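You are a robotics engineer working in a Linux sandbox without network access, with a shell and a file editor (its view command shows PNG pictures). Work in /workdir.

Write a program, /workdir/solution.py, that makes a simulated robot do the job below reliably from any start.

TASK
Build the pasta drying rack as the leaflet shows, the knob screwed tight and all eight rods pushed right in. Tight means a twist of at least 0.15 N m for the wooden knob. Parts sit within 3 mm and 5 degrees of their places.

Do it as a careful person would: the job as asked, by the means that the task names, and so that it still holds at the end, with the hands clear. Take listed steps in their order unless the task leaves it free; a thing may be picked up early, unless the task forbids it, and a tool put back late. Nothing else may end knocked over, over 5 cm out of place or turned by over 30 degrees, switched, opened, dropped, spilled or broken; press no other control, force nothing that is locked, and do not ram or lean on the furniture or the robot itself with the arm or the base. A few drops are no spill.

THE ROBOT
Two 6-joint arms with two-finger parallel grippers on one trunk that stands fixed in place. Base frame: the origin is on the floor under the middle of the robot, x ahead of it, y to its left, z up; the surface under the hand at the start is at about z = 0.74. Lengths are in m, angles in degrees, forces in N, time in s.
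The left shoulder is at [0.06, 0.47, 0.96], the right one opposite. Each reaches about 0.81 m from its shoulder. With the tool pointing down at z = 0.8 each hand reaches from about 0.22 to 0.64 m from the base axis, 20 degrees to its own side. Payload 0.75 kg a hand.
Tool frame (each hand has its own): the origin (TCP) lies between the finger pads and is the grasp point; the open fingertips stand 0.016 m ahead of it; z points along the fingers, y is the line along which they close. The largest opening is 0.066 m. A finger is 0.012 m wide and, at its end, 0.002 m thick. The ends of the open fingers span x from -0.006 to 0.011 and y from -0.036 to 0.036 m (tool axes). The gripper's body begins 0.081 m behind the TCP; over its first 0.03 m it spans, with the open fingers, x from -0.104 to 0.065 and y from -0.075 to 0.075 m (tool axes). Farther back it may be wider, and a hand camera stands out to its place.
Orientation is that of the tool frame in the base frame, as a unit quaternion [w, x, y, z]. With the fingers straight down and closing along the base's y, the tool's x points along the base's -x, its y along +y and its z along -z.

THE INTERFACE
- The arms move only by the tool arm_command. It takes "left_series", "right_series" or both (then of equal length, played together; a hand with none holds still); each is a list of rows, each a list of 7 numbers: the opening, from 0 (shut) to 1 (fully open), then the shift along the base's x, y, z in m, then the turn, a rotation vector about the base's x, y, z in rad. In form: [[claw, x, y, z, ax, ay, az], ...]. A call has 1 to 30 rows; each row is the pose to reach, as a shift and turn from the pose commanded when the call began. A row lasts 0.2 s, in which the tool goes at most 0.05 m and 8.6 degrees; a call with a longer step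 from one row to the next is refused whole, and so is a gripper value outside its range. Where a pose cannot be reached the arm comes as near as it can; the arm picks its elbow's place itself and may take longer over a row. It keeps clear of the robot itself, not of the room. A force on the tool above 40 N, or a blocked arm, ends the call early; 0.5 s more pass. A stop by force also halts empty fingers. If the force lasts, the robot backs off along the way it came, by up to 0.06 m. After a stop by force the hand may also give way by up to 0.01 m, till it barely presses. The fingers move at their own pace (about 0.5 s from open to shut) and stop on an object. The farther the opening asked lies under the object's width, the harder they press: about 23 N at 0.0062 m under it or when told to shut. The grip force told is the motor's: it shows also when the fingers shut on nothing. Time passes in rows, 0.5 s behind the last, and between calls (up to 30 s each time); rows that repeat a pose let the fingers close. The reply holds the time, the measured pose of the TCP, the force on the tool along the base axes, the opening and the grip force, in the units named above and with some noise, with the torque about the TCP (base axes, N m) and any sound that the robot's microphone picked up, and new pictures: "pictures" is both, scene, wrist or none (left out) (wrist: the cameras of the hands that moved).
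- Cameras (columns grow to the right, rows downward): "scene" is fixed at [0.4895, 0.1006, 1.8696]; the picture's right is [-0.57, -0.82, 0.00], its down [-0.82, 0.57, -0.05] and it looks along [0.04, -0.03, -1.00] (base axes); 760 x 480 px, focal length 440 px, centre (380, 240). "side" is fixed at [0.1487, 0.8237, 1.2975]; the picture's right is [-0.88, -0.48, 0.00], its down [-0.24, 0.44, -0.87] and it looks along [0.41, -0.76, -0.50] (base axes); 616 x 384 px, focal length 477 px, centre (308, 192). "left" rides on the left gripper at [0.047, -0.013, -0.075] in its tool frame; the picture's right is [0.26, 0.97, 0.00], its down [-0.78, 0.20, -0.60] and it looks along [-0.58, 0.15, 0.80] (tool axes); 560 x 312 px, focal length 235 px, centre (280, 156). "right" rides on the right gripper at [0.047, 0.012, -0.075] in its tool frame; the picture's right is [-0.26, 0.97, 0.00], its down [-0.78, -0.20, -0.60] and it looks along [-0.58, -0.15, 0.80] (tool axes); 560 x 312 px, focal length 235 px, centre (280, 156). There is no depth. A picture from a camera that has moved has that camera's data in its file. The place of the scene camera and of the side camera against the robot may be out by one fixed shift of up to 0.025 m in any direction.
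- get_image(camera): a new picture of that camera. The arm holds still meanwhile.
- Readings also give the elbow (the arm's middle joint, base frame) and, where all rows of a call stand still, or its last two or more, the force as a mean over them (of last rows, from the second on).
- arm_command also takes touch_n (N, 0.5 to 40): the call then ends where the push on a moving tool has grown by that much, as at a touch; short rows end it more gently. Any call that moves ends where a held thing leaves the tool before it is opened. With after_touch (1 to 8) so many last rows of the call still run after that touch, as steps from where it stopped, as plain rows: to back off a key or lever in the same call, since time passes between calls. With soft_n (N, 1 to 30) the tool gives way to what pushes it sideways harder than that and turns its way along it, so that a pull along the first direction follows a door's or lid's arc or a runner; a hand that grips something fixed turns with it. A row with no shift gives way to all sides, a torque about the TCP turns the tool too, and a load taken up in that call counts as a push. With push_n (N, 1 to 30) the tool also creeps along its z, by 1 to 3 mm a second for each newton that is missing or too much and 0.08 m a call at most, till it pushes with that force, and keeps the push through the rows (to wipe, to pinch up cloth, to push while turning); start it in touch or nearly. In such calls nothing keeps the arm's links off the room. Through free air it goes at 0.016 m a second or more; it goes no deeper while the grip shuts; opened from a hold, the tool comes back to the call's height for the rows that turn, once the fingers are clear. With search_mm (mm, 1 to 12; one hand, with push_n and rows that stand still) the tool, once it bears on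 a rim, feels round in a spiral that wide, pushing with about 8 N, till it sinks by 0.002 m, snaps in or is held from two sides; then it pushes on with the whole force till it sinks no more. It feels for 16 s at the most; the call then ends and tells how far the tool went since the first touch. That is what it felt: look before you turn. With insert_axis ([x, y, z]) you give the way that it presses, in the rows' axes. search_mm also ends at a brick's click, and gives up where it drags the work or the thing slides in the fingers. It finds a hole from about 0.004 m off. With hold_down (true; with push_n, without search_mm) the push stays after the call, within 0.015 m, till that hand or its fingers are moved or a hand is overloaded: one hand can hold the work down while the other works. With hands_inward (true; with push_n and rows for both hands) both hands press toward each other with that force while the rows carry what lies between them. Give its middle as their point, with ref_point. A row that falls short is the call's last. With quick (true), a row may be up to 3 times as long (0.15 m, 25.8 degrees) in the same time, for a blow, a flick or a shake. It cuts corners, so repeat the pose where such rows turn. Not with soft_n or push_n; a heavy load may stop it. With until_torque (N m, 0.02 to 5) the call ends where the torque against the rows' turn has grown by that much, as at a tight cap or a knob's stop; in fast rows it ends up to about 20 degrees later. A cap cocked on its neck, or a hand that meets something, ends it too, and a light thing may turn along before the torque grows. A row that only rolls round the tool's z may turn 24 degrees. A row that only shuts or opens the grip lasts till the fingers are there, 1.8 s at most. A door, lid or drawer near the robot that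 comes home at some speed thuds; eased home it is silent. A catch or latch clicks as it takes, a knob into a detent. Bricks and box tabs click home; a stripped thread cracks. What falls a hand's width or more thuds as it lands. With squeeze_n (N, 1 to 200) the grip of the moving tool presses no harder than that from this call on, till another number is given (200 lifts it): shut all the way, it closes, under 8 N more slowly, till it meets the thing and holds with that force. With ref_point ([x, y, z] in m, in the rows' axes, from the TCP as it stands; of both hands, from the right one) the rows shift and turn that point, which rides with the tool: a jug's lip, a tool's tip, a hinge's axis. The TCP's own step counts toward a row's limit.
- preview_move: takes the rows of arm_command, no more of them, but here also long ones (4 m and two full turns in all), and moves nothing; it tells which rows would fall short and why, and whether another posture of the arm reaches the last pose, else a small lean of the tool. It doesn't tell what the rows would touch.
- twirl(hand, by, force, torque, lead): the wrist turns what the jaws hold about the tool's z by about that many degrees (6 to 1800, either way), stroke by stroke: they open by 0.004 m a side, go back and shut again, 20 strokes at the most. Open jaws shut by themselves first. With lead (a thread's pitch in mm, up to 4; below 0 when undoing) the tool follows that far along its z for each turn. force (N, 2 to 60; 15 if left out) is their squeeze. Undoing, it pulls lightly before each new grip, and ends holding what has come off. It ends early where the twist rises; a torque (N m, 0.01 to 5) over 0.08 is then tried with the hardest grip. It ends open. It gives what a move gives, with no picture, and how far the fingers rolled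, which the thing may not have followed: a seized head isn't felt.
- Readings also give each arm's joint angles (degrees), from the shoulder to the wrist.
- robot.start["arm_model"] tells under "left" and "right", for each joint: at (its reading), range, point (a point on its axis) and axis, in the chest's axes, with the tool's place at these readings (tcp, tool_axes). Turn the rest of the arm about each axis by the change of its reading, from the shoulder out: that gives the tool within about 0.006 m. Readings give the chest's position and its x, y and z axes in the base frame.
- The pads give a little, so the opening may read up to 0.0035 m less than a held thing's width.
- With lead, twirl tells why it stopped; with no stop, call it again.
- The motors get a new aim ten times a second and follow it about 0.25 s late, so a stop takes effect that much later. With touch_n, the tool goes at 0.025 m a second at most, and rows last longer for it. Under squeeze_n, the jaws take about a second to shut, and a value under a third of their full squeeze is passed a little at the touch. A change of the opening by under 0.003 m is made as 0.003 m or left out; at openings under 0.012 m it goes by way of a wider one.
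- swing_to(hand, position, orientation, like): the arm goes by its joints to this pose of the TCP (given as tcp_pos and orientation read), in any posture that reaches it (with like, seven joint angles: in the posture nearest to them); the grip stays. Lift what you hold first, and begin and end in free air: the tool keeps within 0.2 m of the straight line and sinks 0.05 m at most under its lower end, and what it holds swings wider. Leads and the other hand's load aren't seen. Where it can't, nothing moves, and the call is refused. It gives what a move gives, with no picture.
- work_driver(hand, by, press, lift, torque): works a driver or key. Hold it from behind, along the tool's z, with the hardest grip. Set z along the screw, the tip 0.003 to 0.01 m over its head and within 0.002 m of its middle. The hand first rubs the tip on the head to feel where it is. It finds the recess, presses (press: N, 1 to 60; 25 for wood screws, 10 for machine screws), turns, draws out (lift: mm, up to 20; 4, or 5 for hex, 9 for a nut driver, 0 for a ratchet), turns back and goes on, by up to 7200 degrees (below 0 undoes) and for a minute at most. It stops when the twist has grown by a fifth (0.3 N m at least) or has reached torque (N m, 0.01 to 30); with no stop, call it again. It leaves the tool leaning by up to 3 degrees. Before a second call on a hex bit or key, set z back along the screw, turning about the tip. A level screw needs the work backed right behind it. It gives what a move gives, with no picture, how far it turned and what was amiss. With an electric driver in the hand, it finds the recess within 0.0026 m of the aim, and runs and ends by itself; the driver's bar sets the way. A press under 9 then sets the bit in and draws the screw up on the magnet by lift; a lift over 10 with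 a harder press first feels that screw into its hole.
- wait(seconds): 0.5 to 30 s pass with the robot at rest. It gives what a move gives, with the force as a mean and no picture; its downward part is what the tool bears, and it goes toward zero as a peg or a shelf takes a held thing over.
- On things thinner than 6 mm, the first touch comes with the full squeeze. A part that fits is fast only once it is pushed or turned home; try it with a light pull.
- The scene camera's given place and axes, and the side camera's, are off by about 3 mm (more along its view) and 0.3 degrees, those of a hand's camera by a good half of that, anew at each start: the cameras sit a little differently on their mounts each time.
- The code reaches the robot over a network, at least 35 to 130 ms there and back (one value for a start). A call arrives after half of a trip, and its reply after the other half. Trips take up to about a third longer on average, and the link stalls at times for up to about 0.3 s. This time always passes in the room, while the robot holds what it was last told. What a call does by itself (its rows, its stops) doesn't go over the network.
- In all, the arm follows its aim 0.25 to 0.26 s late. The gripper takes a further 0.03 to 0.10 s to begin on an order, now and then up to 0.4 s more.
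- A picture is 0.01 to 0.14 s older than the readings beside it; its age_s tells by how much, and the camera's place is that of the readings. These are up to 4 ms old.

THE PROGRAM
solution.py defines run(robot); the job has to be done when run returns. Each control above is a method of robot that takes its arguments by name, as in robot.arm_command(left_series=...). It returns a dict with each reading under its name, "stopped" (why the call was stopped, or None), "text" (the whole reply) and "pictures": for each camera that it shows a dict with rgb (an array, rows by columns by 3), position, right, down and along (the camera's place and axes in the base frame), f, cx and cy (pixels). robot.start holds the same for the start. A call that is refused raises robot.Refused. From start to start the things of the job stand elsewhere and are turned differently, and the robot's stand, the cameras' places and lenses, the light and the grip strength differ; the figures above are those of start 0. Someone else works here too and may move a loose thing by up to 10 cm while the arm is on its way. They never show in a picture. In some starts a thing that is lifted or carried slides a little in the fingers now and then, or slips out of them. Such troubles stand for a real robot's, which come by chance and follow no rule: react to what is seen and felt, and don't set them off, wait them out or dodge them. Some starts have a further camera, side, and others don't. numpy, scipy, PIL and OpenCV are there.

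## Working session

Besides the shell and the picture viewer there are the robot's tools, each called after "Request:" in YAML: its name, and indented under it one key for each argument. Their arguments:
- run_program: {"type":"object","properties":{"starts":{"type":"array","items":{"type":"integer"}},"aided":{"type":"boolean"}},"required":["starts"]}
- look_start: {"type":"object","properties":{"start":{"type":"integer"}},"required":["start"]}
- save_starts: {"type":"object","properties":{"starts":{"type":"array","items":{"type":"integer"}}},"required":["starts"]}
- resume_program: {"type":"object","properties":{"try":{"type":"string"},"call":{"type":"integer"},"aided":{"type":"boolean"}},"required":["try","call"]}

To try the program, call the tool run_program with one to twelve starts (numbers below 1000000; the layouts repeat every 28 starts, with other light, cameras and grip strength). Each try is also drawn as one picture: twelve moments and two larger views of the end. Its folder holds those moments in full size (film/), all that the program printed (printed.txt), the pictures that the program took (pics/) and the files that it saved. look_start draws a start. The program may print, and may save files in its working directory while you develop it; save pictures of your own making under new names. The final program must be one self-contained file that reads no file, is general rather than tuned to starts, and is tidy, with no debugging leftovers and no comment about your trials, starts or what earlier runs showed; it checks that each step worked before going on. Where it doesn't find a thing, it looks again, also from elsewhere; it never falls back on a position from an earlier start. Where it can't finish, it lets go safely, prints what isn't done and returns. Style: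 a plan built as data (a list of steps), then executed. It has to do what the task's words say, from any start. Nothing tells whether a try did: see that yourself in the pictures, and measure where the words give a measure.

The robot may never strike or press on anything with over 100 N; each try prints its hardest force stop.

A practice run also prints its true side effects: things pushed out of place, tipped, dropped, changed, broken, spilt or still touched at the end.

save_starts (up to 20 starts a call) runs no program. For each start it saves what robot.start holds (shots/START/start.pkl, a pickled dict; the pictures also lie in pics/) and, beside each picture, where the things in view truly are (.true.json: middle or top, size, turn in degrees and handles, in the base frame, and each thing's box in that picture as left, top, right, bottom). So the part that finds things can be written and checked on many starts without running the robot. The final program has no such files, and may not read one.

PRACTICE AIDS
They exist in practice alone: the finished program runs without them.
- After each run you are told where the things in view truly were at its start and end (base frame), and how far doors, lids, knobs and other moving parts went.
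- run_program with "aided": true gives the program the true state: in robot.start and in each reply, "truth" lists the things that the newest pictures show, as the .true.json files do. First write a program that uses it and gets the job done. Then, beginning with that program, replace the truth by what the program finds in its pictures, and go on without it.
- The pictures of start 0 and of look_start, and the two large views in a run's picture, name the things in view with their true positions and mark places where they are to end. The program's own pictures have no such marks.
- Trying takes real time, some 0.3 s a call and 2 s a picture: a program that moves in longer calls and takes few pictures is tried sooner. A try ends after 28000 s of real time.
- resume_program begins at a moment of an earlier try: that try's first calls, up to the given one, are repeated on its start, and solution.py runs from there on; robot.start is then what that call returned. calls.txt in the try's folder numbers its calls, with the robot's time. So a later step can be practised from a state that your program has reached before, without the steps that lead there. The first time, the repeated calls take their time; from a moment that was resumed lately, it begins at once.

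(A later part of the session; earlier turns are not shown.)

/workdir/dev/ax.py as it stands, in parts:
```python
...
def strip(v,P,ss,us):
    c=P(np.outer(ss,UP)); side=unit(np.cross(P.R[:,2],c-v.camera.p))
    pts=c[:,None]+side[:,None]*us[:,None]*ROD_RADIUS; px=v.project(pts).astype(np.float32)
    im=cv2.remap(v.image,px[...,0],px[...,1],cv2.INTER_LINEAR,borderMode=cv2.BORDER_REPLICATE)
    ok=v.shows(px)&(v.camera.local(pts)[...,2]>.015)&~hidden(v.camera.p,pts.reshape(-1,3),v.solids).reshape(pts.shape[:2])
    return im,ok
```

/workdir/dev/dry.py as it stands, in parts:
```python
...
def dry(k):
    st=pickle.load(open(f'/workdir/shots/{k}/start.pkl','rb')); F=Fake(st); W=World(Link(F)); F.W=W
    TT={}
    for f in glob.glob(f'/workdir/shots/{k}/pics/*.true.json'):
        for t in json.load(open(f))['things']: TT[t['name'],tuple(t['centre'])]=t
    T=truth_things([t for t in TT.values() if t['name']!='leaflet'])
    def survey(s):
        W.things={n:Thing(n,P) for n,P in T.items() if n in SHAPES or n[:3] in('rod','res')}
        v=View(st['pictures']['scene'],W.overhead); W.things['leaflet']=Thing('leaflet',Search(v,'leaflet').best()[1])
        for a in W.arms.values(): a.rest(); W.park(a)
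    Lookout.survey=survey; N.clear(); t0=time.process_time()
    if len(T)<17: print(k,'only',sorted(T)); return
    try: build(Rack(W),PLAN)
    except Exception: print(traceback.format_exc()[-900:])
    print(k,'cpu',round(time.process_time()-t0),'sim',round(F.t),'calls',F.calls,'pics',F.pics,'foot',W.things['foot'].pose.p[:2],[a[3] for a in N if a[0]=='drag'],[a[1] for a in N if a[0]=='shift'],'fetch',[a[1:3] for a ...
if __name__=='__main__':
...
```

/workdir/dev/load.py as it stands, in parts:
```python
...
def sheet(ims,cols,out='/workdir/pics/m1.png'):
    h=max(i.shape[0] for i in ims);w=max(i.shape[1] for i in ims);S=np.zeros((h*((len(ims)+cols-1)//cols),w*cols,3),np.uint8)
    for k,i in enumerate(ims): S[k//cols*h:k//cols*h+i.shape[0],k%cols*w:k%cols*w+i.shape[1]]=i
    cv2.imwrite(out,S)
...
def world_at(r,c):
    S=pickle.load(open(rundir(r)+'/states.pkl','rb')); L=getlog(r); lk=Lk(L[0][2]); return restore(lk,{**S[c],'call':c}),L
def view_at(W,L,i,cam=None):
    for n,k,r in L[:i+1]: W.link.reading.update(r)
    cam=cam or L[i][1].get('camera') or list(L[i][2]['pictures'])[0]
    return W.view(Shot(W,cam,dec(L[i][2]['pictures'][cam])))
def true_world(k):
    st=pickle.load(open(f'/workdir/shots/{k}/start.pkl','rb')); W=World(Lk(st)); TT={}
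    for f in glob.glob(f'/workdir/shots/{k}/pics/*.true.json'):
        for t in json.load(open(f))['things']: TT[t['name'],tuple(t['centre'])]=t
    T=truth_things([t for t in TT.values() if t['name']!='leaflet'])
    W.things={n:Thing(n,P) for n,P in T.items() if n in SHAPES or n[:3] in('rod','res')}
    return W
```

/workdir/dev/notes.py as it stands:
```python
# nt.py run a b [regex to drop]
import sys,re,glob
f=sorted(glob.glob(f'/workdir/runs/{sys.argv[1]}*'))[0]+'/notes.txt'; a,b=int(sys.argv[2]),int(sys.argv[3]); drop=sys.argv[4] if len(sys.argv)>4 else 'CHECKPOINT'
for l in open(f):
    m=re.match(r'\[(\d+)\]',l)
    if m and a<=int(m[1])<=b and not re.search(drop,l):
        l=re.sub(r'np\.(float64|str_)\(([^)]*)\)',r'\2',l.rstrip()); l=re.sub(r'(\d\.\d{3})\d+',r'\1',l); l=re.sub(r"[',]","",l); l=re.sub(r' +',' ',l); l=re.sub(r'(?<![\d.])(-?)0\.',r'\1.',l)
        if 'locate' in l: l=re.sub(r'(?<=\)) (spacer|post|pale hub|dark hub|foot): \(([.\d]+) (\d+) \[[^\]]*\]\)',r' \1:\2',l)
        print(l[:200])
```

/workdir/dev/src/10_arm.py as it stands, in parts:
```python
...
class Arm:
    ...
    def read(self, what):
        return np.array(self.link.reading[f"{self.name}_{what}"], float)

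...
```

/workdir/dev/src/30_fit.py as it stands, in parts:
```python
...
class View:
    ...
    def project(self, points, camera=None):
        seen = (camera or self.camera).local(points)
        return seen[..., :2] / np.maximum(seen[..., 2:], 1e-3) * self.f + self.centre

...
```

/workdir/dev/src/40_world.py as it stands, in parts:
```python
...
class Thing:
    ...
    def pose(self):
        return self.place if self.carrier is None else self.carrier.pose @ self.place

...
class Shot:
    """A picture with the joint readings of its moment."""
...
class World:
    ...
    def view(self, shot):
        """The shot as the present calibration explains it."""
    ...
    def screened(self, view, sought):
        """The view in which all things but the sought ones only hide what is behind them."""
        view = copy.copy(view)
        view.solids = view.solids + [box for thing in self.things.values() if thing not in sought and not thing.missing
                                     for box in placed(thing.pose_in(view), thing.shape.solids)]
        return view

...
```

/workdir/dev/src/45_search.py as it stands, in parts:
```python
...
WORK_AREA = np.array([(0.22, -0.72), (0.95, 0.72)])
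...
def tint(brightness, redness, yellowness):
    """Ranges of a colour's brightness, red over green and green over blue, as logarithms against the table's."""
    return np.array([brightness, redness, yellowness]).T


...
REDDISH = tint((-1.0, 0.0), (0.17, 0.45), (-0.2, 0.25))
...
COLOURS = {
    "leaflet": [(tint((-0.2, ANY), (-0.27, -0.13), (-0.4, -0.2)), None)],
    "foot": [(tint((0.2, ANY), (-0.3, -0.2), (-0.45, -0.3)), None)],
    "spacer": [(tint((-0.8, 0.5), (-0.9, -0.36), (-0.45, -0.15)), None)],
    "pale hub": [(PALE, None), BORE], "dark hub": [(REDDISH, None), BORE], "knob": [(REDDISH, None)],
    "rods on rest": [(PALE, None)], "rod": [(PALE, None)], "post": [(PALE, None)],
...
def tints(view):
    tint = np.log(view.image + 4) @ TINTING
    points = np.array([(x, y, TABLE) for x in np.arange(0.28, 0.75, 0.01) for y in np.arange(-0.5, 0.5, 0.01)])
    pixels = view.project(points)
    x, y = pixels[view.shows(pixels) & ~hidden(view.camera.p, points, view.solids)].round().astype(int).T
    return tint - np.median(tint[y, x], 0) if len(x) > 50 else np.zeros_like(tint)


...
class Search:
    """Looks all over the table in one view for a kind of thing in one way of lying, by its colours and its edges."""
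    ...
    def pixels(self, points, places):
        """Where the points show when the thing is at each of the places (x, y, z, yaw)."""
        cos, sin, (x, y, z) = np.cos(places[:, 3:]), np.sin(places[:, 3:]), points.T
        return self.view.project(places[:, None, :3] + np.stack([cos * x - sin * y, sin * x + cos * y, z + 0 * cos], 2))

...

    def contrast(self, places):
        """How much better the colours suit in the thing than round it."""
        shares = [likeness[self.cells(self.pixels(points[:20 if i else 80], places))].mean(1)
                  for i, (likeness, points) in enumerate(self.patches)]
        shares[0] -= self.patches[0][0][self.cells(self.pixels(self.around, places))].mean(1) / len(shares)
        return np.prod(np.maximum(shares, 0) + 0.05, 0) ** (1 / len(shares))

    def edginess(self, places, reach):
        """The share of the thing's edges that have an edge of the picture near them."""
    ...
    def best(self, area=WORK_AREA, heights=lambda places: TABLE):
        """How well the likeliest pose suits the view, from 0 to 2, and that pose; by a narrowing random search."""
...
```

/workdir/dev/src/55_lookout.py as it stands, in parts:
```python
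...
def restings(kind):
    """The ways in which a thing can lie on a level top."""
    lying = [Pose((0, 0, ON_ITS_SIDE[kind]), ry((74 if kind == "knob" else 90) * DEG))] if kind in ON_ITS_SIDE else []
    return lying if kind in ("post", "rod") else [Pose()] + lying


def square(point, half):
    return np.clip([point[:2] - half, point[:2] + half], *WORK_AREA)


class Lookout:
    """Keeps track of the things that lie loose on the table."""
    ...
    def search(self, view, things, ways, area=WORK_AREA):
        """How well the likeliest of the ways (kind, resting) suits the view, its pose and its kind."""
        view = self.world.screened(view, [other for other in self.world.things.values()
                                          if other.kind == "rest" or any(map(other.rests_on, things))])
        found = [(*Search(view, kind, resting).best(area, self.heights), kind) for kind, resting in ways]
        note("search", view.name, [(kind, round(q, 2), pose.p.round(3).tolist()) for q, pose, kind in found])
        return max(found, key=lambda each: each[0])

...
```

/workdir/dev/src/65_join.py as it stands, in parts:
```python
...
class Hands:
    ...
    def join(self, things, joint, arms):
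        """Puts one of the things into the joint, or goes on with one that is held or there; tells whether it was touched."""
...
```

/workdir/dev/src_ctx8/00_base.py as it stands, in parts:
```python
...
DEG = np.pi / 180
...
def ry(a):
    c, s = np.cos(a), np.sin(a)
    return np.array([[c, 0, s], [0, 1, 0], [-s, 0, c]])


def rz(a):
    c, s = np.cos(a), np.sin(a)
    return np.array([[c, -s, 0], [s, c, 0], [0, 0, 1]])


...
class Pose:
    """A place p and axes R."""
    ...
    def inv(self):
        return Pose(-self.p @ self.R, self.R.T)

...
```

```bash
cd /workdir; grep -h 'STOP' runs/02[89]*/notes.txt runs/03*/notes.txt | sed -E 's/^\[[0-9]+\] //; s/[0-9]+/N/g' | cut -c1-140 | sort | uniq -c; cat dev/slid.py; python3 dev/slid.py 032 | tail -30; cat > dev/entry.py <<'E'
import sys,glob,re
for d in sorted(glob.glob(f'/workdir/runs/{sys.argv[1]}*')):
    out=[];cur=None
    for l in open(d+'/notes.txt'):
        if ' STEP ' in l:
            m=re.match(r'\[(\d+)\] STEP (.*) ([\d.]+) (\d+)$',l.strip()); 
            if cur: out.append(cur+[float(m[3])])
            cur=[m[2],float(m[3]),0,0,0]
        elif cur and re.search(r'\] enter [01] ',l) and (' enter 0 ' in l or 'rod' not in cur[0]): cur[2]+=1
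        elif cur and '] closed ' in l: cur[3]+=1
        elif cur and 'TROUBLE' in l: cur[4]+=1
        elif l.split()[1:2]==['real']: tail=l.split('] ')[1].strip(); out.append(cur+[float(l.split()[-1])])
    print(d[-8:],' '.join(f"{o[2]}{'g'*max(0,o[3]-1)}{'T'*o[4]}:{round(o[5]-o[1])}" for o in out),tail)
E
python3 dev/entry.py 032
```

```text
      1 STOP arm_command stopped in row N (left hand): the arm was blocked (hand on something outside); the commanded pose is now the measured one
      2 STOP arm_command stopped in row N (left hand): the force on the tool passed its limit at N N (the readings are from after the stop); the com
     16 STOP arm_command stopped in row N (left hand): the torque grew by the amount asked; the commanded pose is now the measured one
      7 STOP arm_command stopped in row N (right hand): the torque grew by the amount asked; the commanded pose is now the measured one
# slid.py runprefix : large in-hand corrections between closing and entering
import re,sys,glob,numpy as np
for d in sorted(glob.glob(f'/workdir/runs/{sys.argv[1]}*')):
    out=[]; name=None
    for l in open(d+'/notes.txt'):
        m=re.match(r'\[(\d+)\] closed ((?:pale |dark )?[a-z]+(?: \d(?= ))?) ',l)
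        if m: name=m[2]; k=0
        elif re.match(r'\[\d+\] (enter|TROUBLE|STEP)',l): name=None
        elif name and ' locate ' in l:
            m=re.search(r"'%s': \(([\d.]+), (\d+), (\[.*?\])\)"%name,l); k+=1
            if m:
                v=np.array(eval(m[3]))
                if max(abs(v[[0,2]]))>3 or abs(v[4])>4: out.append(f"{l.split()[0]}{name}#{k} {m[1]} {v[[0,2,4]].round().astype(int).tolist()}".replace(', ',','))
    print(d[-3:],'; '.join(out))
151 [282]knob#4 0.57 [0,-1,-6]; [765]rod 5#2 0.82 [5,-6,1]; [771]rod 5#3 0.77 [2,-2,-4]
152 [85]post#7 0.72 [3,-3,2]; [970]rod 4#26 0.72 [0,-4,0]
154 [646]rod 6#6 0.37 [-5,4,-13]; [646]rod 6#7 0.31 [-5,-1,-1]; [711]rod 1#2 0.84 [-2,3,-6]
155 
156 [488]rod 2#3 0.84 [-1,6,-8]
158 [247]spacer#10 0.57 [0,-3,-6]; [255]spacer#13 0.51 [2,-5,4]; [349]knob#3 0.41 [4,-6,1]; [349]knob#4 0.48 [1,-3,-3]; [557]rod 5#7 0.66 [0,3,0]; [660]rod 6#7 0.59 [-3,-1,0]; [676]rod 6#13 0.63 [5,-1,0]; [863]rod 6#6 0.69 [0,3,0]; [863]rod 6#7 0.68 [0,-4,0]; [870]rod 6#8 0.94 [0,-3,-1]; [896]rod 6#10 0.71 [0,-9,2]; [959]rod 7#2 0.48 [1,3,-1]; [959]rod 7#3 0.46 [1,8,-2]; [959]rod 7#4 0.33 [0,10,-2]; [961]rod 7#6 0.46 [-5,5,1]; [961]rod 7#7 0.48 [5,1,-1]; [1048]rod 7#4 0.74 [0,6,2]; [1068]rod 4#3 0.45 [3,7,1]; [1068]rod 4#4 0.52 [7,9,-2]; [1070]rod 4#6 0.44 [-3,0,1]; [1070]rod 4#7 0.51 [-10,10,-2]; [1073]rod 4#9 0.55 [7,-7,1]; [1108]rod 8#4 0.53 [-16,2,-3]; [1117]rod 8#6 0.56 [-3,0,1]; [1117]rod 8#7 0.57 [-5,0,1]; [1257]rod 4#8 0.66 [0,-5,0]; [1509]rod 4#41 0.53 [0,3,0]; [1515]rod 4#43 0.54 [0,8,0]; [1521]rod 4#44 0.72 [0,-9,0]; [1600]rod 6#3 0.88 [0,-4,0]; [1632]rod 8#3 0.77 [0,5,3]; [1722]rod 6#7 0.75 [0,4,0]; [1729]rod 6#9 0.94 [0,-5,0]; [1844]rod 3#10 0.63 [0,7,0]; [1879]rod 4#2 0.44 [0,0,-5]; [1896]rod 4#9 0.69 [0,3,0]; [2095]rod 4#20 0.6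 [0,-8,2]; [2121]rod 4#6 0.32 [0,0,-7]; [2464]rod 4#10 0.68 [0,-4,0]
159 
161 [181]pale hub#2 0.89 [3,4,-1]; [181]pale hub#3 0.9 [3,4,-1]; [181]pale hub#4 0.89 [3,4,-1]; [257]dark hub#2 0.81 [4,5,0]; [257]dark hub#3 0.81 [4,5,0]
162 [822]rod 5#3 0.75 [0,-7,3]
164 [444]rod 1#2 0.9 [-4,2,1]; [487]rod 8#4 0.68 [1,6,0]; [699]rod 4#2 0.93 [5,1,-6]; [860]rod 7#3 0.84 [0,7,0]; [867]rod 7#4 0.89 [0,-7,0]; [1043]rod 7#25 0.92 [0,-9,0]
165 [384]rod 5#2 0.55 [-3,3,0]; [499]rod 6#3 0.81 [-3,4,0]; [499]rod 6#4 0.85 [-4,3,0]; [541]rod 3#2 0.71 [-3,2,1]; [541]rod 3#4 0.74 [-5,4,1]
166 [73]post#2 0.61 [-13,4,-1]; [82]post#3 0.81 [-4,1,0]; [82]post#4 0.81 [-4,2,0]; [82]post#5 0.81 [-4,2,0]; [84]post#6 0.82 [-4,2,0]; [84]post#7 0.82 [-4,2,0]; [84]post#8 0.82 [-4,2,0]; [979]rod 5#8 0.83 [0,-8,2]; [1222]rod 5#4 0.77 [0,4,2]
start151 0:146 0T:129 1:117 1:78 1:56 1:67 1:56 0:216 1:61 2:116 1:56 1:92 1:74 1:96 1:71 1:65 0gg:827 real 3414 cpu 365 sim 2320.5
start152 0:143 0:53 1TT:174 1:74 1:78 1:67 1:71 0:218 1:58 1:99 1:56 1:70 1:112 1g:156 2:109 1:77 0gg:476 real 3279 cpu 368 sim 2090.8
start154 0:145 0:58 1:123 1:76 1:70 1:61 1:47 0:226 1:88 1:84 1:77 1:67 1:129 1TT:146 1:83 1:89 0:502 real 3089 cpu 320 sim 2070.2
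start155 0:147 0:114 0TTTTTT:260 real 740 cpu 83 sim 521.0
start156 0:138 0:65 1:72 1:96 1:47 1:53 1:56 0:214 1:99 1:76 1:76 1:90 1:64 1g:146 1:80 2:143 0:286 real 2871 cpu 278 sim 1801.0
start158 0:150 0T:146 1:89 1:143 2:128 1:86 1:97 0:226 1:82 1:120 1:65 5ggT:495 1:82 1gTT:235 1:85 1:105 0gggggggggggggggggggggggggTT:3007 real 7275 cpu 1087 sim 5339.6
start159 0:138 0T:115 0TTTTTT:341 real 845 cpu 89 sim 593.8
start161 0:148 0T:123 1T:132 1:82 1:67 1:62 1TTTTTT:414 real 1354 cpu 153 sim 1028.4
start162 0:140 0:51 1TT:163 1:75 1:61 1:65 1:98 0:222 1:96 1:65 1:70 1:65 1:103 1:65 1:92 1:77 0gg:509 real 3112 cpu 325 sim 2019.1
start164 0:146 0T:133 1:71 1:55 1:70 1:99 1:76 0:229 1:83 1:112 1:62 1:63 1:63 1:98 1:79 1:117 0gggg:601 real 3301 cpu 364 sim 2156.1
start165 0:138 0:53 1:73 1:80 1:100 1:66 1:49 0:212 1:56 2:132 1:72 1:72 1:51 1:74 0TTTTTT:42 real 2103 cpu 224 sim 1270.8
start166 0:139 0:61 1T:122 1:97 1:81 1:106 1:51 0:229 1:95 1:77 1:108 1:81 1:86 1:106 1:78 1:88 0ggTTTTTT:1012 real 3704 cpu 384 sim 2617.5
```

```bash
cd /workdir; cat dev/drags.py; python3 dev/drags.py 03 | cut -c1-220
```

```text
exec(open('/workdir/dev/load.py').read())
import re
for d in sorted(glob.glob(f'/workdir/runs/{sys.argv[1]}*')):
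    L=getlog(d.split('/')[-1]); out=[]
    for l in open(d+'/notes.txt'):
        m=re.match(r'\[(\d+)\] dragged \[(.*?)\] \[(.*?)\] (.*)',l)
        if m:
            i=int(m[1]); h=[h for h in HANDS if h+'_series' in L[i][1]][0]; r=L[i][2]; q=r[h+'_joint angles']; t=re.search(r'\[(.*?)\]',m[4])
            out.append(f"{i}{h[0]} t{180-q[1]-q[3]-q[5]:.0f} {np.array(m[3].split(),float).round().astype(int).tolist()} F{np.round(r[h+'_ft_force']).astype(int).tolist()}".replace(', ',','))
        elif re.search(r'TROUBLE.*come along|STOP.*(force on|blocked)',l): out.append('!!'+l.split()[1])
    if out and (len(sys.argv)<3 or d[-3:] in sys.argv[2:]): print(d[-3:],' | '.join(out))
rt4 !!STOP
112 52l t-0 [1,1,2] F[10,6,6] | 53l t-0 [2,3,3] F[17,-1,9] | 54l t0 [0,2,3] F[7,9,8] | 55l t0 [2,2,3] F[16,0,9] | 106l t30 [-1,1,1] F[9,-4,3] | 107l t23 [-1,1,0] F[-6,3,1] | 108l t20 [-2,1,-1] F[0,1,3]
113 53l t-1 [-1,1,1] F[14,3,8] | 54l t-1 [-2,1,1] F[7,9,6] | 55l t-1 [1,2,2] F[13,4,10] | 56l t-0 [0,1,2] F[14,2,8]
115 79l t22 [-4,0,1] F[20,-16,9] | 80l t12 [-3,-1,0] F[23,-20,7] | 81l t10 [8,8,1] F[14,11,10] | !!STOP | 109r t-1 [-4,-2,-1] F[4,0,4] | 110r t-0 [-2,-2,-1] F[9,8,6] | 111r t-0 [-1,-2,-1] F[9,4,6] | 112r t-0 [-2,-2,-1] F
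117 59l t13 [-10,-6,1] F[-5,14,8] | 60l t5 [0,2,2] F[5,12,5] | 61l t2 [3,4,1] F[12,-8,7] | 62l t2 [1,2,2] F[15,-13,10]
119 64l t-3 [-3,0,3] F[-2,14,7] | 65l t-3 [2,4,2] F[7,8,5] | 66l t-3 [1,3,2] F[14,3,10] | 67l t-3 [1,2,2] F[14,3,11]
120 51l t-0 [-1,2,1] F[8,10,6] | 52l t-0 [-1,2,1] F[9,8,10] | 53l t-1 [-1,2,0] F[4,12,5] | 54l t-0 [-1,2,0] F[11,7,7]
121 57r t0 [14,-13,0] F[13,-14,12] | 58r t0 [16,-12,0] F[23,-2,10] | 59r t3 [6,-3,0] F[17,0,7] | 60r t5 [11,-4,1] F[6,-21,3]
122 52l t12 [-6,-2,2] F[0,19,7] | 53l t6 [0,-1,2] F[20,-6,11] | 54l t3 [8,3,4] F[25,-11,10] | 55l t0 [-2,0,4] F[4,20,9]
125 57l t1 [3,4,2] F[24,-4,10] | 58l t0 [0,4,1] F[9,4,8] | 59l t1 [-3,-1,1] F[2,14,6] | 60l t0 [3,3,0] F[10,12,9] | 121l t41 [4,5,3] F[13,-11,4] | 122l t33 [2,3,3] F[-13,10,3] | 123l t26 [1,5,2] F[-5,2,4]
135 55l t-0 [0,2,1] F[14,-7,9] | 56l t-0 [2,3,1] F[17,-10,9] | 57l t-0 [2,3,1] F[18,-10,12] | 58l t-0 [3,2,1] F[13,-3,9]
151 53l t24 [10,11,2] F[16,6,8] | 54l t24 [-2,0,4] F[-3,19,6] | 55l t-3 [-19,-2,-8] F[-8,10,3] | 56l t-3 [-18,6,-16] F[5,-7,-1] | !!TROUBLE | 82l t8 [-3,0,1] F[20,-15,9] | 83l t-0 [-1,3,0] F[18,-11,9] | 84l t-0 [-1,3,1] 
152 51l t0 [-2,1,-1] F[19,-9,6] | 52l t1 [-1,3,-1] F[11,1,7] | 53l t1 [0,3,0] F[13,-1,7] | 54l t1 [0,4,0] F[11,2,5]
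154 53l t0 [-5,2,1] F[8,-3,9] | 54l t-1 [-2,1,0] F[8,-3,5] | 55l t-1 [-1,3,0] F[10,-4,6] | 56l t-1 [0,3,0] F[10,-4,6]
155 79r t8 [-5,3,2] F[2,-9,6] | 80r t-0 [0,-4,2] F[3,-13,8] | 81r t0 [1,-3,2] F[9,-7,7] | 82r t0 [1,-3,2] F[9,-9,6]
156 55l t-1 [-1,1,2] F[12,5,5] | 56l t-1 [-7,-2,2] F[9,4,6] | 57l t-1 [0,1,3] F[11,6,8] | 58l t-1 [-2,2,3] F[6,13,6]
158 58r t13 [-12,6,-2] F[4,-9,10] | 59r t10 [-26,15,3] F[7,6,13] | 60r t6 [-13,7,1] F[14,6,12] | 61r t2 [-35,8,-17] F[4,10,-2] | !!TROUBLE | 90l t1 [-4,0,1] F[-6,-1,8] | 91l t1 [-2,0,2] F[5,-12,9] | 92l t1 [1,2,4] F[6,12
159 50r t-1 [-10,4,5] F[10,5,14] | 51r t-2 [-9,4,5] F[7,4,14] | 52r t-1 [-9,3,5] F[3,-1,13] | 53r t-4 [-22,-3,-14] F[-1,-1,0] | !!TROUBLE | 78r t-1 [-1,-3,1] F[2,-4,7] | 79r t-1 [0,-2,2] F[14,12,12] | 80r t-1 [0,-3,2] F[
161 59l t2 [-2,1,2] F[0,22,8] | 60l t2 [26,21,1] F[18,12,11] | !!STOP | 82r t1 [-1,-1,0] F[12,9,6] | 83r t0 [-1,-3,1] F[13,10,8] | 84r t0 [-1,-3,1] F[16,16,10] | 85r t0 [0,-2,1] F[13,11,7]
162 49r t-2 [-2,-1,0] F[13,6,6] | 50r t-2 [0,-3,1] F[14,6,9] | 51r t-2 [0,-3,0] F[16,6,8] | 52r t-2 [1,-3,1] F[18,8,10]
164 57r t-5 [-25,3,-20] F[-8,-11,-1] | 58r t-5 [-25,0,-21] F[0,1,-2] | 59r t-5 [-24,-3,-21] F[5,7,-2] | 60r t-4 [-23,-5,-17] F[2,3,-1] | !!TROUBLE | 84r t13 [16,-21,0] F[15,-15,10] | 85r t15 [1,-2,2] F[2,-8,7] | 86r t-2 
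165 49r t0 [-4,0,0] F[4,-8,5] | 50r t0 [-1,-2,-1] F[18,3,9] | 51r t0 [-1,-3,0] F[9,-7,3] | 52r t0 [-2,-2,0] F[10,-6,6]
166 51l t1 [7,6,-1] F[20,0,9] | 52l t1 [5,2,2] F[13,6,5] | 53l t3 [10,4,0] F[21,-5,9] | 54l t5 [11,3,1] F[21,-11,4] | 130l t37 [0,1,0] F[3,-3,0] | 131l t31 [-1,2,-1] F[-6,4,2] | 132l t25 [-1,3,-1] F[-1,0,1] | 223l t34 [-
```

```bash
cd /workdir; grep -n STEP runs/032_start161/notes.txt | tail -2; python3 dev/notes.py 032_start161 280 345 'CHECKPOINT' | cut -c1-190; for s in 151 152 154 156 158 162 164 165 166; do a=$(grep 'STEP set the knob' runs/032_start$s/notes.txt | sed -E 's/\[([0-9]+)\].*/\1/'); b=$(grep 'STEP screw' runs/032_start$s/notes.txt | sed -E 's/\[([0-9]+)\].*/\1/'); echo "-- $s"; python3 dev/notes.py 032_start$s $a $b 'CHECKPOINT|locate|settle|review|STEP|vantage|fetch|closed' | grep -v 'shortfall dark' | tail -4| cut -c1-130; done
```

```text
176:[239] STEP slide the dark hub onto the post 552.2 87
201:[270] STEP set the knob on the post 614.1 97
[282] settle 2 [ 1. -1.21 1.16]
[283] locate [right] .7 {knob: (.64 90 [.2 -.5 -.7 -.0 .2 .5])}
[284] closed knob 31.0 23.4 [1.29 .08 1.79] ([.622 -.525 .756] 140.0 0)
[286] locate [right] 1.0 {knob: (.76 83 [-.4 .8 -.1 -.6 .1 -1.0])}
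[288] vantage left 1.6 ([.1 .0] False 16 195 .0)
[292] locate [right left] 1 {knob: (.64 96 [.1 -.1 -.1 .6 .6 -.1]) dark hub:.75 spacer:.73 pale hub:.84 post:.8 foot:.62}
[292] misfit 24.2 3.1 1.3 29 ([.319 -.077 1.055] -73.0 1) ([.316 -.077 .88] -172.0 0)
[297] settle 2 [ .32 -.45 -3. ]
[299] locate [right left] 1 {knob: (.57 90 [.2 .2 -.3 -1.1 .1 .6]) dark hub:.79 spacer:.73 pale hub:.86 post:.9 foot:.92}
[299] misfit 1.4 .4 1.4 6 ([.317 -.075 1.032] -74.0 1) ([.316 -.077 .88] -172.0 0)
[303] settle 1 [ .08 -.2 -.43]
[305] locate [right left] 1 {knob: (.57 90 [.1 -.0 -.1 .3 .0 .1]) dark hub:.79 spacer:.78 pale hub:.86 post:.86 foot:.94}
[305] misfit 3.7 .2 .4 9 ([.317 -.075 1.034] -74.0 1) ([.316 -.077 .88] -172.0 0)
[306] enter 1 True -1.7 2.2 .6 ([.317 -.073 1.03] -75.0 9)
[307] enter 2 True -4.6 2.5 .5 ([.318 -.077 1.027] -77.0 10)
[309] pushed 5 [.63 .82 .19] ([.318 -.076 1.027] -75.0 10)
[314] locate [right left] 2.0 {knob: (.28 44 [.4 .2 -2.2 -3.7 -.9 .0]) dark hub:.79 spacer:.86 pale hub:.84 post:.87 foot:.92}
[314] locate [right left] 6.0 {knob: (.25 38 [.1 .5 -.4 -.9 .5 -.0]) dark hub:.79 spacer:.86 pale hub:.84 post:.89 foot:.93}
[317] vantage right .7 ([.0 .1] False 20 147 .0)
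[319] locate [right] 2.0 {knob: (.33 26 [.1 .1 -3.9 -1.9 -.8 -.0]) dark hub:.81 spacer:.66 pale hub:.95 post:0 foot:0}
[319] locate [right] 6.0 {knob: (.35 28 [-.0 .1 12.1 -.3 -1.8 -.0]) dark hub:.81 spacer:.65 pale hub:.95 post:.54 foot:0}
[323] vantage left .7 ([.0 .1] False 20 151 .0)
[326] locate [left] 2.0 {knob: (.35 27 [.3 -.5 3.3 -.4 -.3 .0]) dark hub:.9 spacer:.97 pale hub:.74 post:.52 foot:0}
[326] locate [left] 6.0 {knob: (.47 35 [-.0 .3 10.9 1.2 -.8 .0]) dark hub:.89 spacer:.72 pale hub:.71 post:.68 foot:0}
[326] shortfall knob [10.88 .34 1.39] True ([.375 -.184 .756] -120.0 74) ([.316 -.077 .88] -173.0 0)
[328] vantage left 1.1 ([.0 .0] False 16 195 .0)
[334] locate [right] 1.5 {knob: (.26 26 [-.1 -.5 -10.2 .1 2.2 -.0]) post:0 foot:.81}
[334] locate [right] 4 {knob: (.28 24 [-.1 -.6 -6.8 -.9 .2 -.0]) post:0 foot:.42}
[334] TROUBLE the knob is not where it was
[343] review foot 1.49
[345] locate [right left] 2.0 {knob: (0 0 [.0 .0 .0 -.0 .0 .0]) dark hub:0 spacer:0 pale hub:0 post:0 foot:0}
[345] locate [right left] 6.0 {knob: (0 0 [.0 .0 .0 -.0 .0 .0]) dark hub:0 spacer:0 pale hub:0 post:0 foot:0}
-- 151
[285] misfit 5.1 .8 .3 10 ([.34 .092 1.037] 86.0 1) ([.34 .092 .88] 130.0 0)
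[286] enter 1 True -3.3 .8 .2 ([.339 .094 1.029] 86.0 0)
[288] pushed 5 [-.9 .82 .38] ([.339 .092 1.027] 86.0 1)
[293] shortfall knob [-2.29 .33 .63] True ([.34 .092 1.024] 86.0 0) ([.34 .092 .88] 130.0 0)
-- 152
[297] enter 1 True -1.1 .5 .4 ([.344 .095 1.032] 119.0 1)
[298] enter 2 True -3.1 1.1 .4 ([.345 .094 1.03] 117.0 1)
[300] pushed 5 [-.7 2.19 .38] ([.344 .093 1.027] 119.0 1)
[305] shortfall knob [-2.54 .52 .62] True ([.344 .093 1.024] 119.0 0) ([.344 .093 .88] 135.0 0)
-- 154
[259] misfit 3.8 .9 .8 9 ([.351 .099 1.036] -113.0 2) ([.351 .099 .88] 128.0 0)
[260] enter 1 True -4.7 .2 .1 ([.351 .099 1.027] -113.0 1)
[262] pushed 5 [-.95 .57 .38] ([.35 .099 1.026] -113.0 1)
[267] shortfall knob [-2.35 .29 .35] True ([.35 .099 1.024] -113.0 0) ([.35 .099 .88] 128.0 0)
-- 156
[242] misfit 2.4 .3 .1 7 ([.293 .067 1.035] -145.0 1) ([.292 .066 .88] -177.0 0)
[243] enter 1 True -5.5 1.6 .3 ([.292 .066 1.027] -144.0 1)
[245] pushed 5 [-1.51 2.85 .7 ] ([.292 .065 1.026] -144.0 0)
[250] shortfall knob [-2.85 .23 .86] True ([.292 .066 1.024] -144.0 0) ([.292 .066 .88] -177.0 0)
-- 158
[371] enter 3 True -1.8 .6 .4 ([.328 .073 1.031] -58.0 0)
[372] enter 4 True -7.9 1.1 .8 ([.327 .073 1.024] -56.0 0)
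[374] pushed 5 [-3.01 .99 .3 ] ([.327 .075 1.025] -57.0 1)
[379] shortfall knob [-2.38 .69 1.26] True ([.327 .071 1.024] -57.0 0) ([.327 .071 .88] -171.0 0)
-- 162
[292] misfit 2.8 1.0 .4 8 ([.313 -.079 1.036] -141.0 2) ([.315 -.079 .88] -114.0 0)
[293] enter 1 True -4.9 .8 .1 ([.313 -.079 1.028] -141.0 2)
[295] pushed 5 [.28 1. .26] ([.312 -.079 1.028] -140.0 2)
[300] shortfall knob [-3.1 .48 .38] True ([.314 -.079 1.024] -140.0 0) ([.314 -.079 .88] -114.0 0)
-- 164
[290] misfit 4.3 1.1 .9 9 ([.325 -.081 1.035] 133.0 1) ([.324 -.082 .88] 160.0 0)
[291] enter 1 True -5.2 1.1 .2 ([.325 -.079 1.026] 132.0 1)
[293] pushed 5 [-.28 .83 .14] ([.325 -.08 1.026] 132.0 1)
[298] shortfall knob [-2.43 .67 .87] True ([.324 -.081 1.024] 132.0 0) ([.324 -.081 .88] 160.0 0)
-- 165
[243] misfit 3.9 .6 .2 9 ([.295 -.065 1.036] 11.0 2) ([.296 -.066 .88] -179.0 0)
[244] enter 1 True -6.3 1.7 .2 ([.294 -.064 1.026] 11.0 1)
[246] pushed 5 [-1.75 .92 .24] ([.294 -.065 1.025] 11.0 0)
[251] shortfall knob [-1.17 1.3 2.04] True ([.296 -.066 1.024] 11.0 0) ([.296 -.066 .88] -180.0 0)
-- 166
[283] misfit 4.2 .8 1.0 9 ([.324 -.063 1.035] 69.0 1) ([.324 -.064 .88] -72.0 0)
[284] enter 1 True -5.1 .7 .4 ([.325 -.064 1.025] 68.0 1)
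[286] pushed 5 [-.78 .6 .26] ([.324 -.064 1.024] 68.0 0)
[291] shortfall knob [-1.48 .92 .74] True ([.324 -.064 1.024] 68.0 0) ([.324 -.064 .88] -71.0 0)
```

```bash
cd /workdir; python3 dev/notes.py 032_start161 345 520 'CHECKPOINT|locate|vantage' | cut -c1-150 | head -24; ls dev/t2*.py | tail -3; cat dev/t29.py 2>/dev/null | head -30
```

```text
[350] shortfall knob [9.7 .56 2.74] True ([.375 -.184 .756] -120.0 74) ([.316 -.077 .88] -173.0 0)
[356] TROUBLE the fingers have no room at the knob
[363] review foot 1.49
[375] shortfall knob [11.95 .33 1.97] True ([.375 -.184 .756] -120.0 74) ([.316 -.077 .88] -173.0 0)
[382] TROUBLE the knob is not where it was
[391] review foot 1.48
[403] shortfall knob [14.79 .7 1.92] True ([.375 -.184 .756] -120.0 74) ([.316 -.077 .88] -173.0 0)
[410] settle 0 [-1.2 -.02 .13]
[411] TROUBLE the fingers have no room at the knob
[420] review foot 1.46
[432] TROUBLE the knob is not in its place
[439] review foot 1.45
[440] search scene [(knob 1.1 [.276 -.143 .74]) (knob 1.06 [.261 -.093 .78])]
[442] search right [(knob .6 [.268 -.131 .74]) (knob .72 [.262 -.12 .756])]
[443] review foot 1.45
[443] fetch knob 4.6 right [-3.95 -2.33 27.55] 35
[446] TROUBLE the knob is not where it was
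[447] real 1354 cpu 153 sim 1028.4
dev/t2.py
dev/t20.py
dev/t21.py
```

```bash
cd /workdir; cat > dev/t31.py <<'E'
exec(open('/workdir/dev/load.py').read())
W,L=world_at('032_start161',270)
k=W.things['knob']; k.missing=True; lo=Lookout(W); ims=[]
P=Pose((.375,-.184,.756),rz(-120*DEG)@ry(74*DEG))
for i in (440,442):
    v=view_at(W,L,i); print(v.name)
    for area in (WORK_AREA if i==440 else square(P.p,.22),square(P.p,.03)):
        vv=W.screened(v,[t for t in W.things.values() if t.kind=='rest' or t is k])
        for r in restings('knob'):
            S=Search(vv,'knob',r); q,p=S.best(area,lo.heights); pl=np.r_[(p@r.inv()).p,(p@r.inv()).yaw][None]
            print(round(q,2),p.p.round(3),'contrast',S.contrast(pl),'edge',S.edginess(pl,1))
    T=tints(v); c=v.project(p((0,0,.016))).round().astype(int); h=8 if i==440 else 30
    cells=S.cells(S.pixels(S.patches[0][1],pl)); t=T[cells][0]; print(np.percentile(t,[5,25,50,75,95],axis=0).T)
    ims.append(cv2.resize(v.image[c[1]-2*h:c[1]+2*h,c[0]-2*h:c[0]+2*h,::-1].astype(np.uint8),(300,300),interpolation=cv2.INTER_NEAREST))
    ims.append(cv2.resize(np.repeat((255*S.patches[0][0][c[1]-2*h:c[1]+2*h,c[0]-2*h:c[0]+2*h,None]),3,2).astype(np.uint8),(300,300),interpolation=cv2.INTER_NEAREST))
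sheet(ims,4)
E
python3 dev/t31.py
```

```text
scene
0.84 [0.44 0.24 0.75] contrast [0.68] edge [0.16]
1.09 [0.44 0.22 0.76] contrast [0.61] edge [0.47]
0.81 [ 0.38 -0.18  0.74] contrast [0.55] edge [0.26]
0.93 [ 0.38 -0.2   0.75] contrast [0.56] edge [0.38]
[[-1.41 -1.2  -1.   -0.54  0.17]
 [ 0.09  0.29  0.41  0.46  0.51]
 [-0.08  0.12  0.3   0.41  0.53]]
right
0.9 [ 0.38 -0.17  0.74] contrast [0.62] edge [0.28]
1.07 [ 0.39 -0.16  0.75] contrast [0.61] edge [0.46]
0.99 [ 0.38 -0.18  0.74] contrast [0.6] edge [0.39]
1.09 [ 0.39 -0.16  0.75] contrast [0.6] edge [0.48]
[[-1.32 -0.77 -0.28  0.03  0.44]
 [ 0.08  0.28  0.37  0.42  0.54]
 [-0.19  0.    0.12  0.21  0.51]]
```

View /workdir/pics/m1.png

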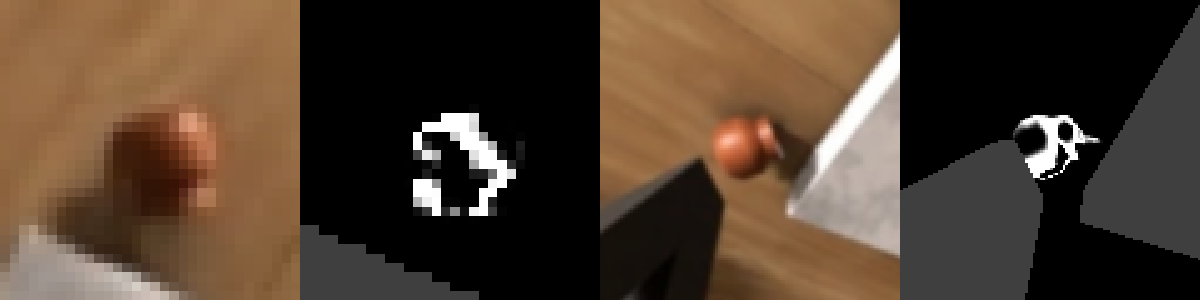

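```bash
cd /workdir; cat dev/t6.py | head -30; cat > dev/t32.py <<'E'
exec(open('/workdir/dev/load.py').read())
opts={'old':REDDISH,'a':tint((-1.4,.45),(.24,.6),(-.2,.55)),'b':tint((-1.4,.45),(.28,.6),(-.2,.55)),'c':tint((-1.4,.45),(.2,.6),(-.2,.55))}
W,L=world_at('032_start161',270)
k=W.things['knob']; k.missing=True; lo=Lookout(W)
P=Pose((.375,-.184,.756),rz(-120*DEG)@ry(74*DEG))
for i in (440,442):
    v=view_at(W,L,i); vv=W.screened(v,[t for t in W.things.values() if t.kind=='rest' or t is k])
    for o,c in opts.items():
        COLOURS['knob']=[(c,None)]
        print(v.name,o,[[(round(q,2),p.p[:2].round(2).tolist()) for q,p in [Search(vv,'knob',r).best(area,lo.heights) for r in restings('knob')]] for area in (np.array([(.22,0),(.95,.72)]) if i==440 else square(P.p+(.15,0,0),.1),square(P.p,.03))])
R={o:[] for o in opts}
for s in range(28,56):
    W=true_world(s); st=W.link.reading; v=W.view(Shot(W,'scene',st['pictures']['scene']))
    if 'knob' not in W.things: continue
    k=W.things['knob']
    # true frame is shifted against the camera: mask generously
    vv=W.screened(v,[t for t in W.things.values() if t.kind in('rest','knob','holder','post')])
    vv.solids=vv.solids+[(W.things['dark hub'].pose,np.array([.05,.05,.03]))]
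    for o,c in opts.items():
        COLOURS['knob']=[(c,None)]; S=Search(vv,'knob')
        q,p=S.best(square(k.pose.p,.04)); v2=copy.copy(vv); v2.solids=vv.solids+[(p,np.array([.03,.03,.04]))]
        R[o].append((q,Search(v2,'knob').best()[0],Search(v2,'knob',restings('knob')[1]).best()[0]))
for o,r in R.items(): print(o); print(np.sort(np.array(r),0).T[:,[0,1,2,3,5,10,14,-5,-3,-2,-1]])
E
time python3 dev/t32.py 2>&1 | sed 's/np.float64//g'
```

```text
from load import *
import time
def note(*a): pass
def keep_fit(*a): pass
def stage(W,shot):
    v=W.view(shot); return W.sighting(v,None,{})[0]
ims=[]
for s in range(int(sys.argv[1]),int(sys.argv[2])):
    t0=time.time()
    st=pickle.load(open(f'/workdir/shots/{s}/start.pkl','rb')); W=World(Lk(st)); T=truth_things(json.load(open(f'/workdir/shots/{s}/pics/000_scene.true.json'))['things'])
    shot=Shot(W,'scene',st['pictures']['scene']); out=[]; im=st['pictures']['scene']['rgb'][...,::-1].copy()
    for i,kind in enumerate(['leaflet','foot','rods on rest','rods on rest','spacer','dark hub','knob','pale hub','post in holder']):
        v=stage(W,shot); S=Search(v,kind); q,P=S.best()
        if P is None: out.append(f'{kind[:6]} NONE'); continue
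        W.things[f'{kind} {i}']=Thing(f'{kind} {i}',P)
        ref=[X for n,X in T.items() if n.startswith({'rods on rest':'rest','post in holder':'holder'}.get(kind,kind))]
        second=[f[0] for f in S.found if norm(f[1].p-P.p)>.1]+[0]; second=second[0]
        if ref:
            X=min(ref,key=lambda X:norm(X.p-P.p)); e=norm((X.p-P.p)[:2]); ya=wrap(X.yaw-P.yaw,np.pi/2)/DEG*(kind!='knob')
            hid=hidden(v.camera.p,X(np.array([(0,0,.02),(.03,0,.02),(-.03,0,.02)])),W.view(shot).solids).any()
            out.append(f"{kind[:4]} {q:.1f}/{second:.1f}"+(f" E{e*1e3:.0f}" if e>.028 else '')+(f" Y{ya:.0f}" if abs(ya)>6 else '')+('h' if hid else ''))
        else: out.append(f'{kind[:4]} {q:.1f}/{second:.1f}'+(f' ({P.p[0]:.2f},{P.p[1]:.2f},{P.yaw/DEG:.0f})' if kind=='leaflet' else '?'))
        for x in v.project(P(SHAPES[kind].outline(P.local(v.camera.p),3/v.f)[0])): cv2.circle(im,tuple(np.round(x).astype(int)),0,(255,0,255),-1)
    print(s,' '.join(o for o in out if o[:4]=='post' or (('E' in o or 'Y' in o) and o[-1]!='h')),round(time.time()-t0),flush=True); cv2.imwrite(f'/tmp/det{s}.png',im)
scene old [[((0.87), [0.44, 0.25]), ((1.08), [0.44, 0.22])], [((0.81), [0.38, -0.18]), ((0.93), [0.38, -0.2])]]
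scene a [[((0.93), [0.95, 0.43]), ((1.02), [0.46, 0.27])], [((1.38), [0.38, -0.17]), ((1.32), [0.38, -0.19])]]
scene b [[((0.73), [0.43, 0.27]), ((0.88), [0.46, 0.27])], [((1.35), [0.38, -0.17]), ((1.27), [0.38, -0.19])]]
scene c [[((0.97), [0.46, 0.28]), ((1.09), [0.46, 0.27])], [((1.39), [0.38, -0.18]), ((1.39), [0.39, -0.16])]]
right old [[((0.55), [0.49, -0.25]), ((0.76), [0.49, -0.23])], [((0.99), [0.38, -0.18]), ((1.09), [0.39, -0.16])]]
right a [[((0.54), [0.51, -0.28]), ((0.76), [0.5, -0.24])], [((1.18), [0.38, -0.17]), ((1.37), [0.39, -0.16])]]
right b [[((0.55), [0.51, -0.28]), ((0.59), [0.51, -0.23])], [((1.15), [0.38, -0.17]), ((1.38), [0.39, -0.16])]]
right c [[((0.7), [0.49, -0.25]), ((0.96), [0.49, -0.23])], [((1.21), [0.38, -0.18]), ((1.41), [0.39, -0.16])]]
old
[[0.35 0.42 0.55 1.24 1.38 1.5  1.54 1.64 1.66 1.69 1.72]
 [0.69 0.92 0.97 1.02 1.04 1.09 1.11 1.18 1.2  1.2  1.22]
 [0.81 0.93 0.97 1.   1.12 1.17 1.25 1.32 1.36 1.37 1.39]]
a
[[0.35 0.42 0.55 1.28 1.6  1.63 1.65 1.74 1.76 1.77 1.8 ]
 [0.69 0.81 0.84 0.84 0.88 0.95 0.99 1.11 1.11 1.11 1.11]
 [0.81 0.84 0.88 0.91 0.99 1.05 1.11 1.21 1.26 1.26 1.26]]
b
[[0.35 0.42 0.55 1.23 1.54 1.6  1.62 1.7  1.75 1.76 1.77]
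 [0.69 0.7  0.72 0.72 0.73 0.79 0.86 0.95 0.98 0.99 1.  ]
 [0.81 0.81 0.85 0.85 0.87 0.93 0.95 1.07 1.11 1.14 1.15]]
c
[[0.35 0.42 0.55 1.29 1.62 1.65 1.66 1.74 1.75 1.76 1.79]
 [0.69 0.88 0.91 0.91 0.97 1.04 1.06 1.16 1.18 1.18 1.19]
 [0.81 0.95 0.97 1.08 1.09 1.14 1.18 1.3  1.32 1.35 1.35]]
real	6m30.308s
user	9m42.397s
sys	0m8.855s
```

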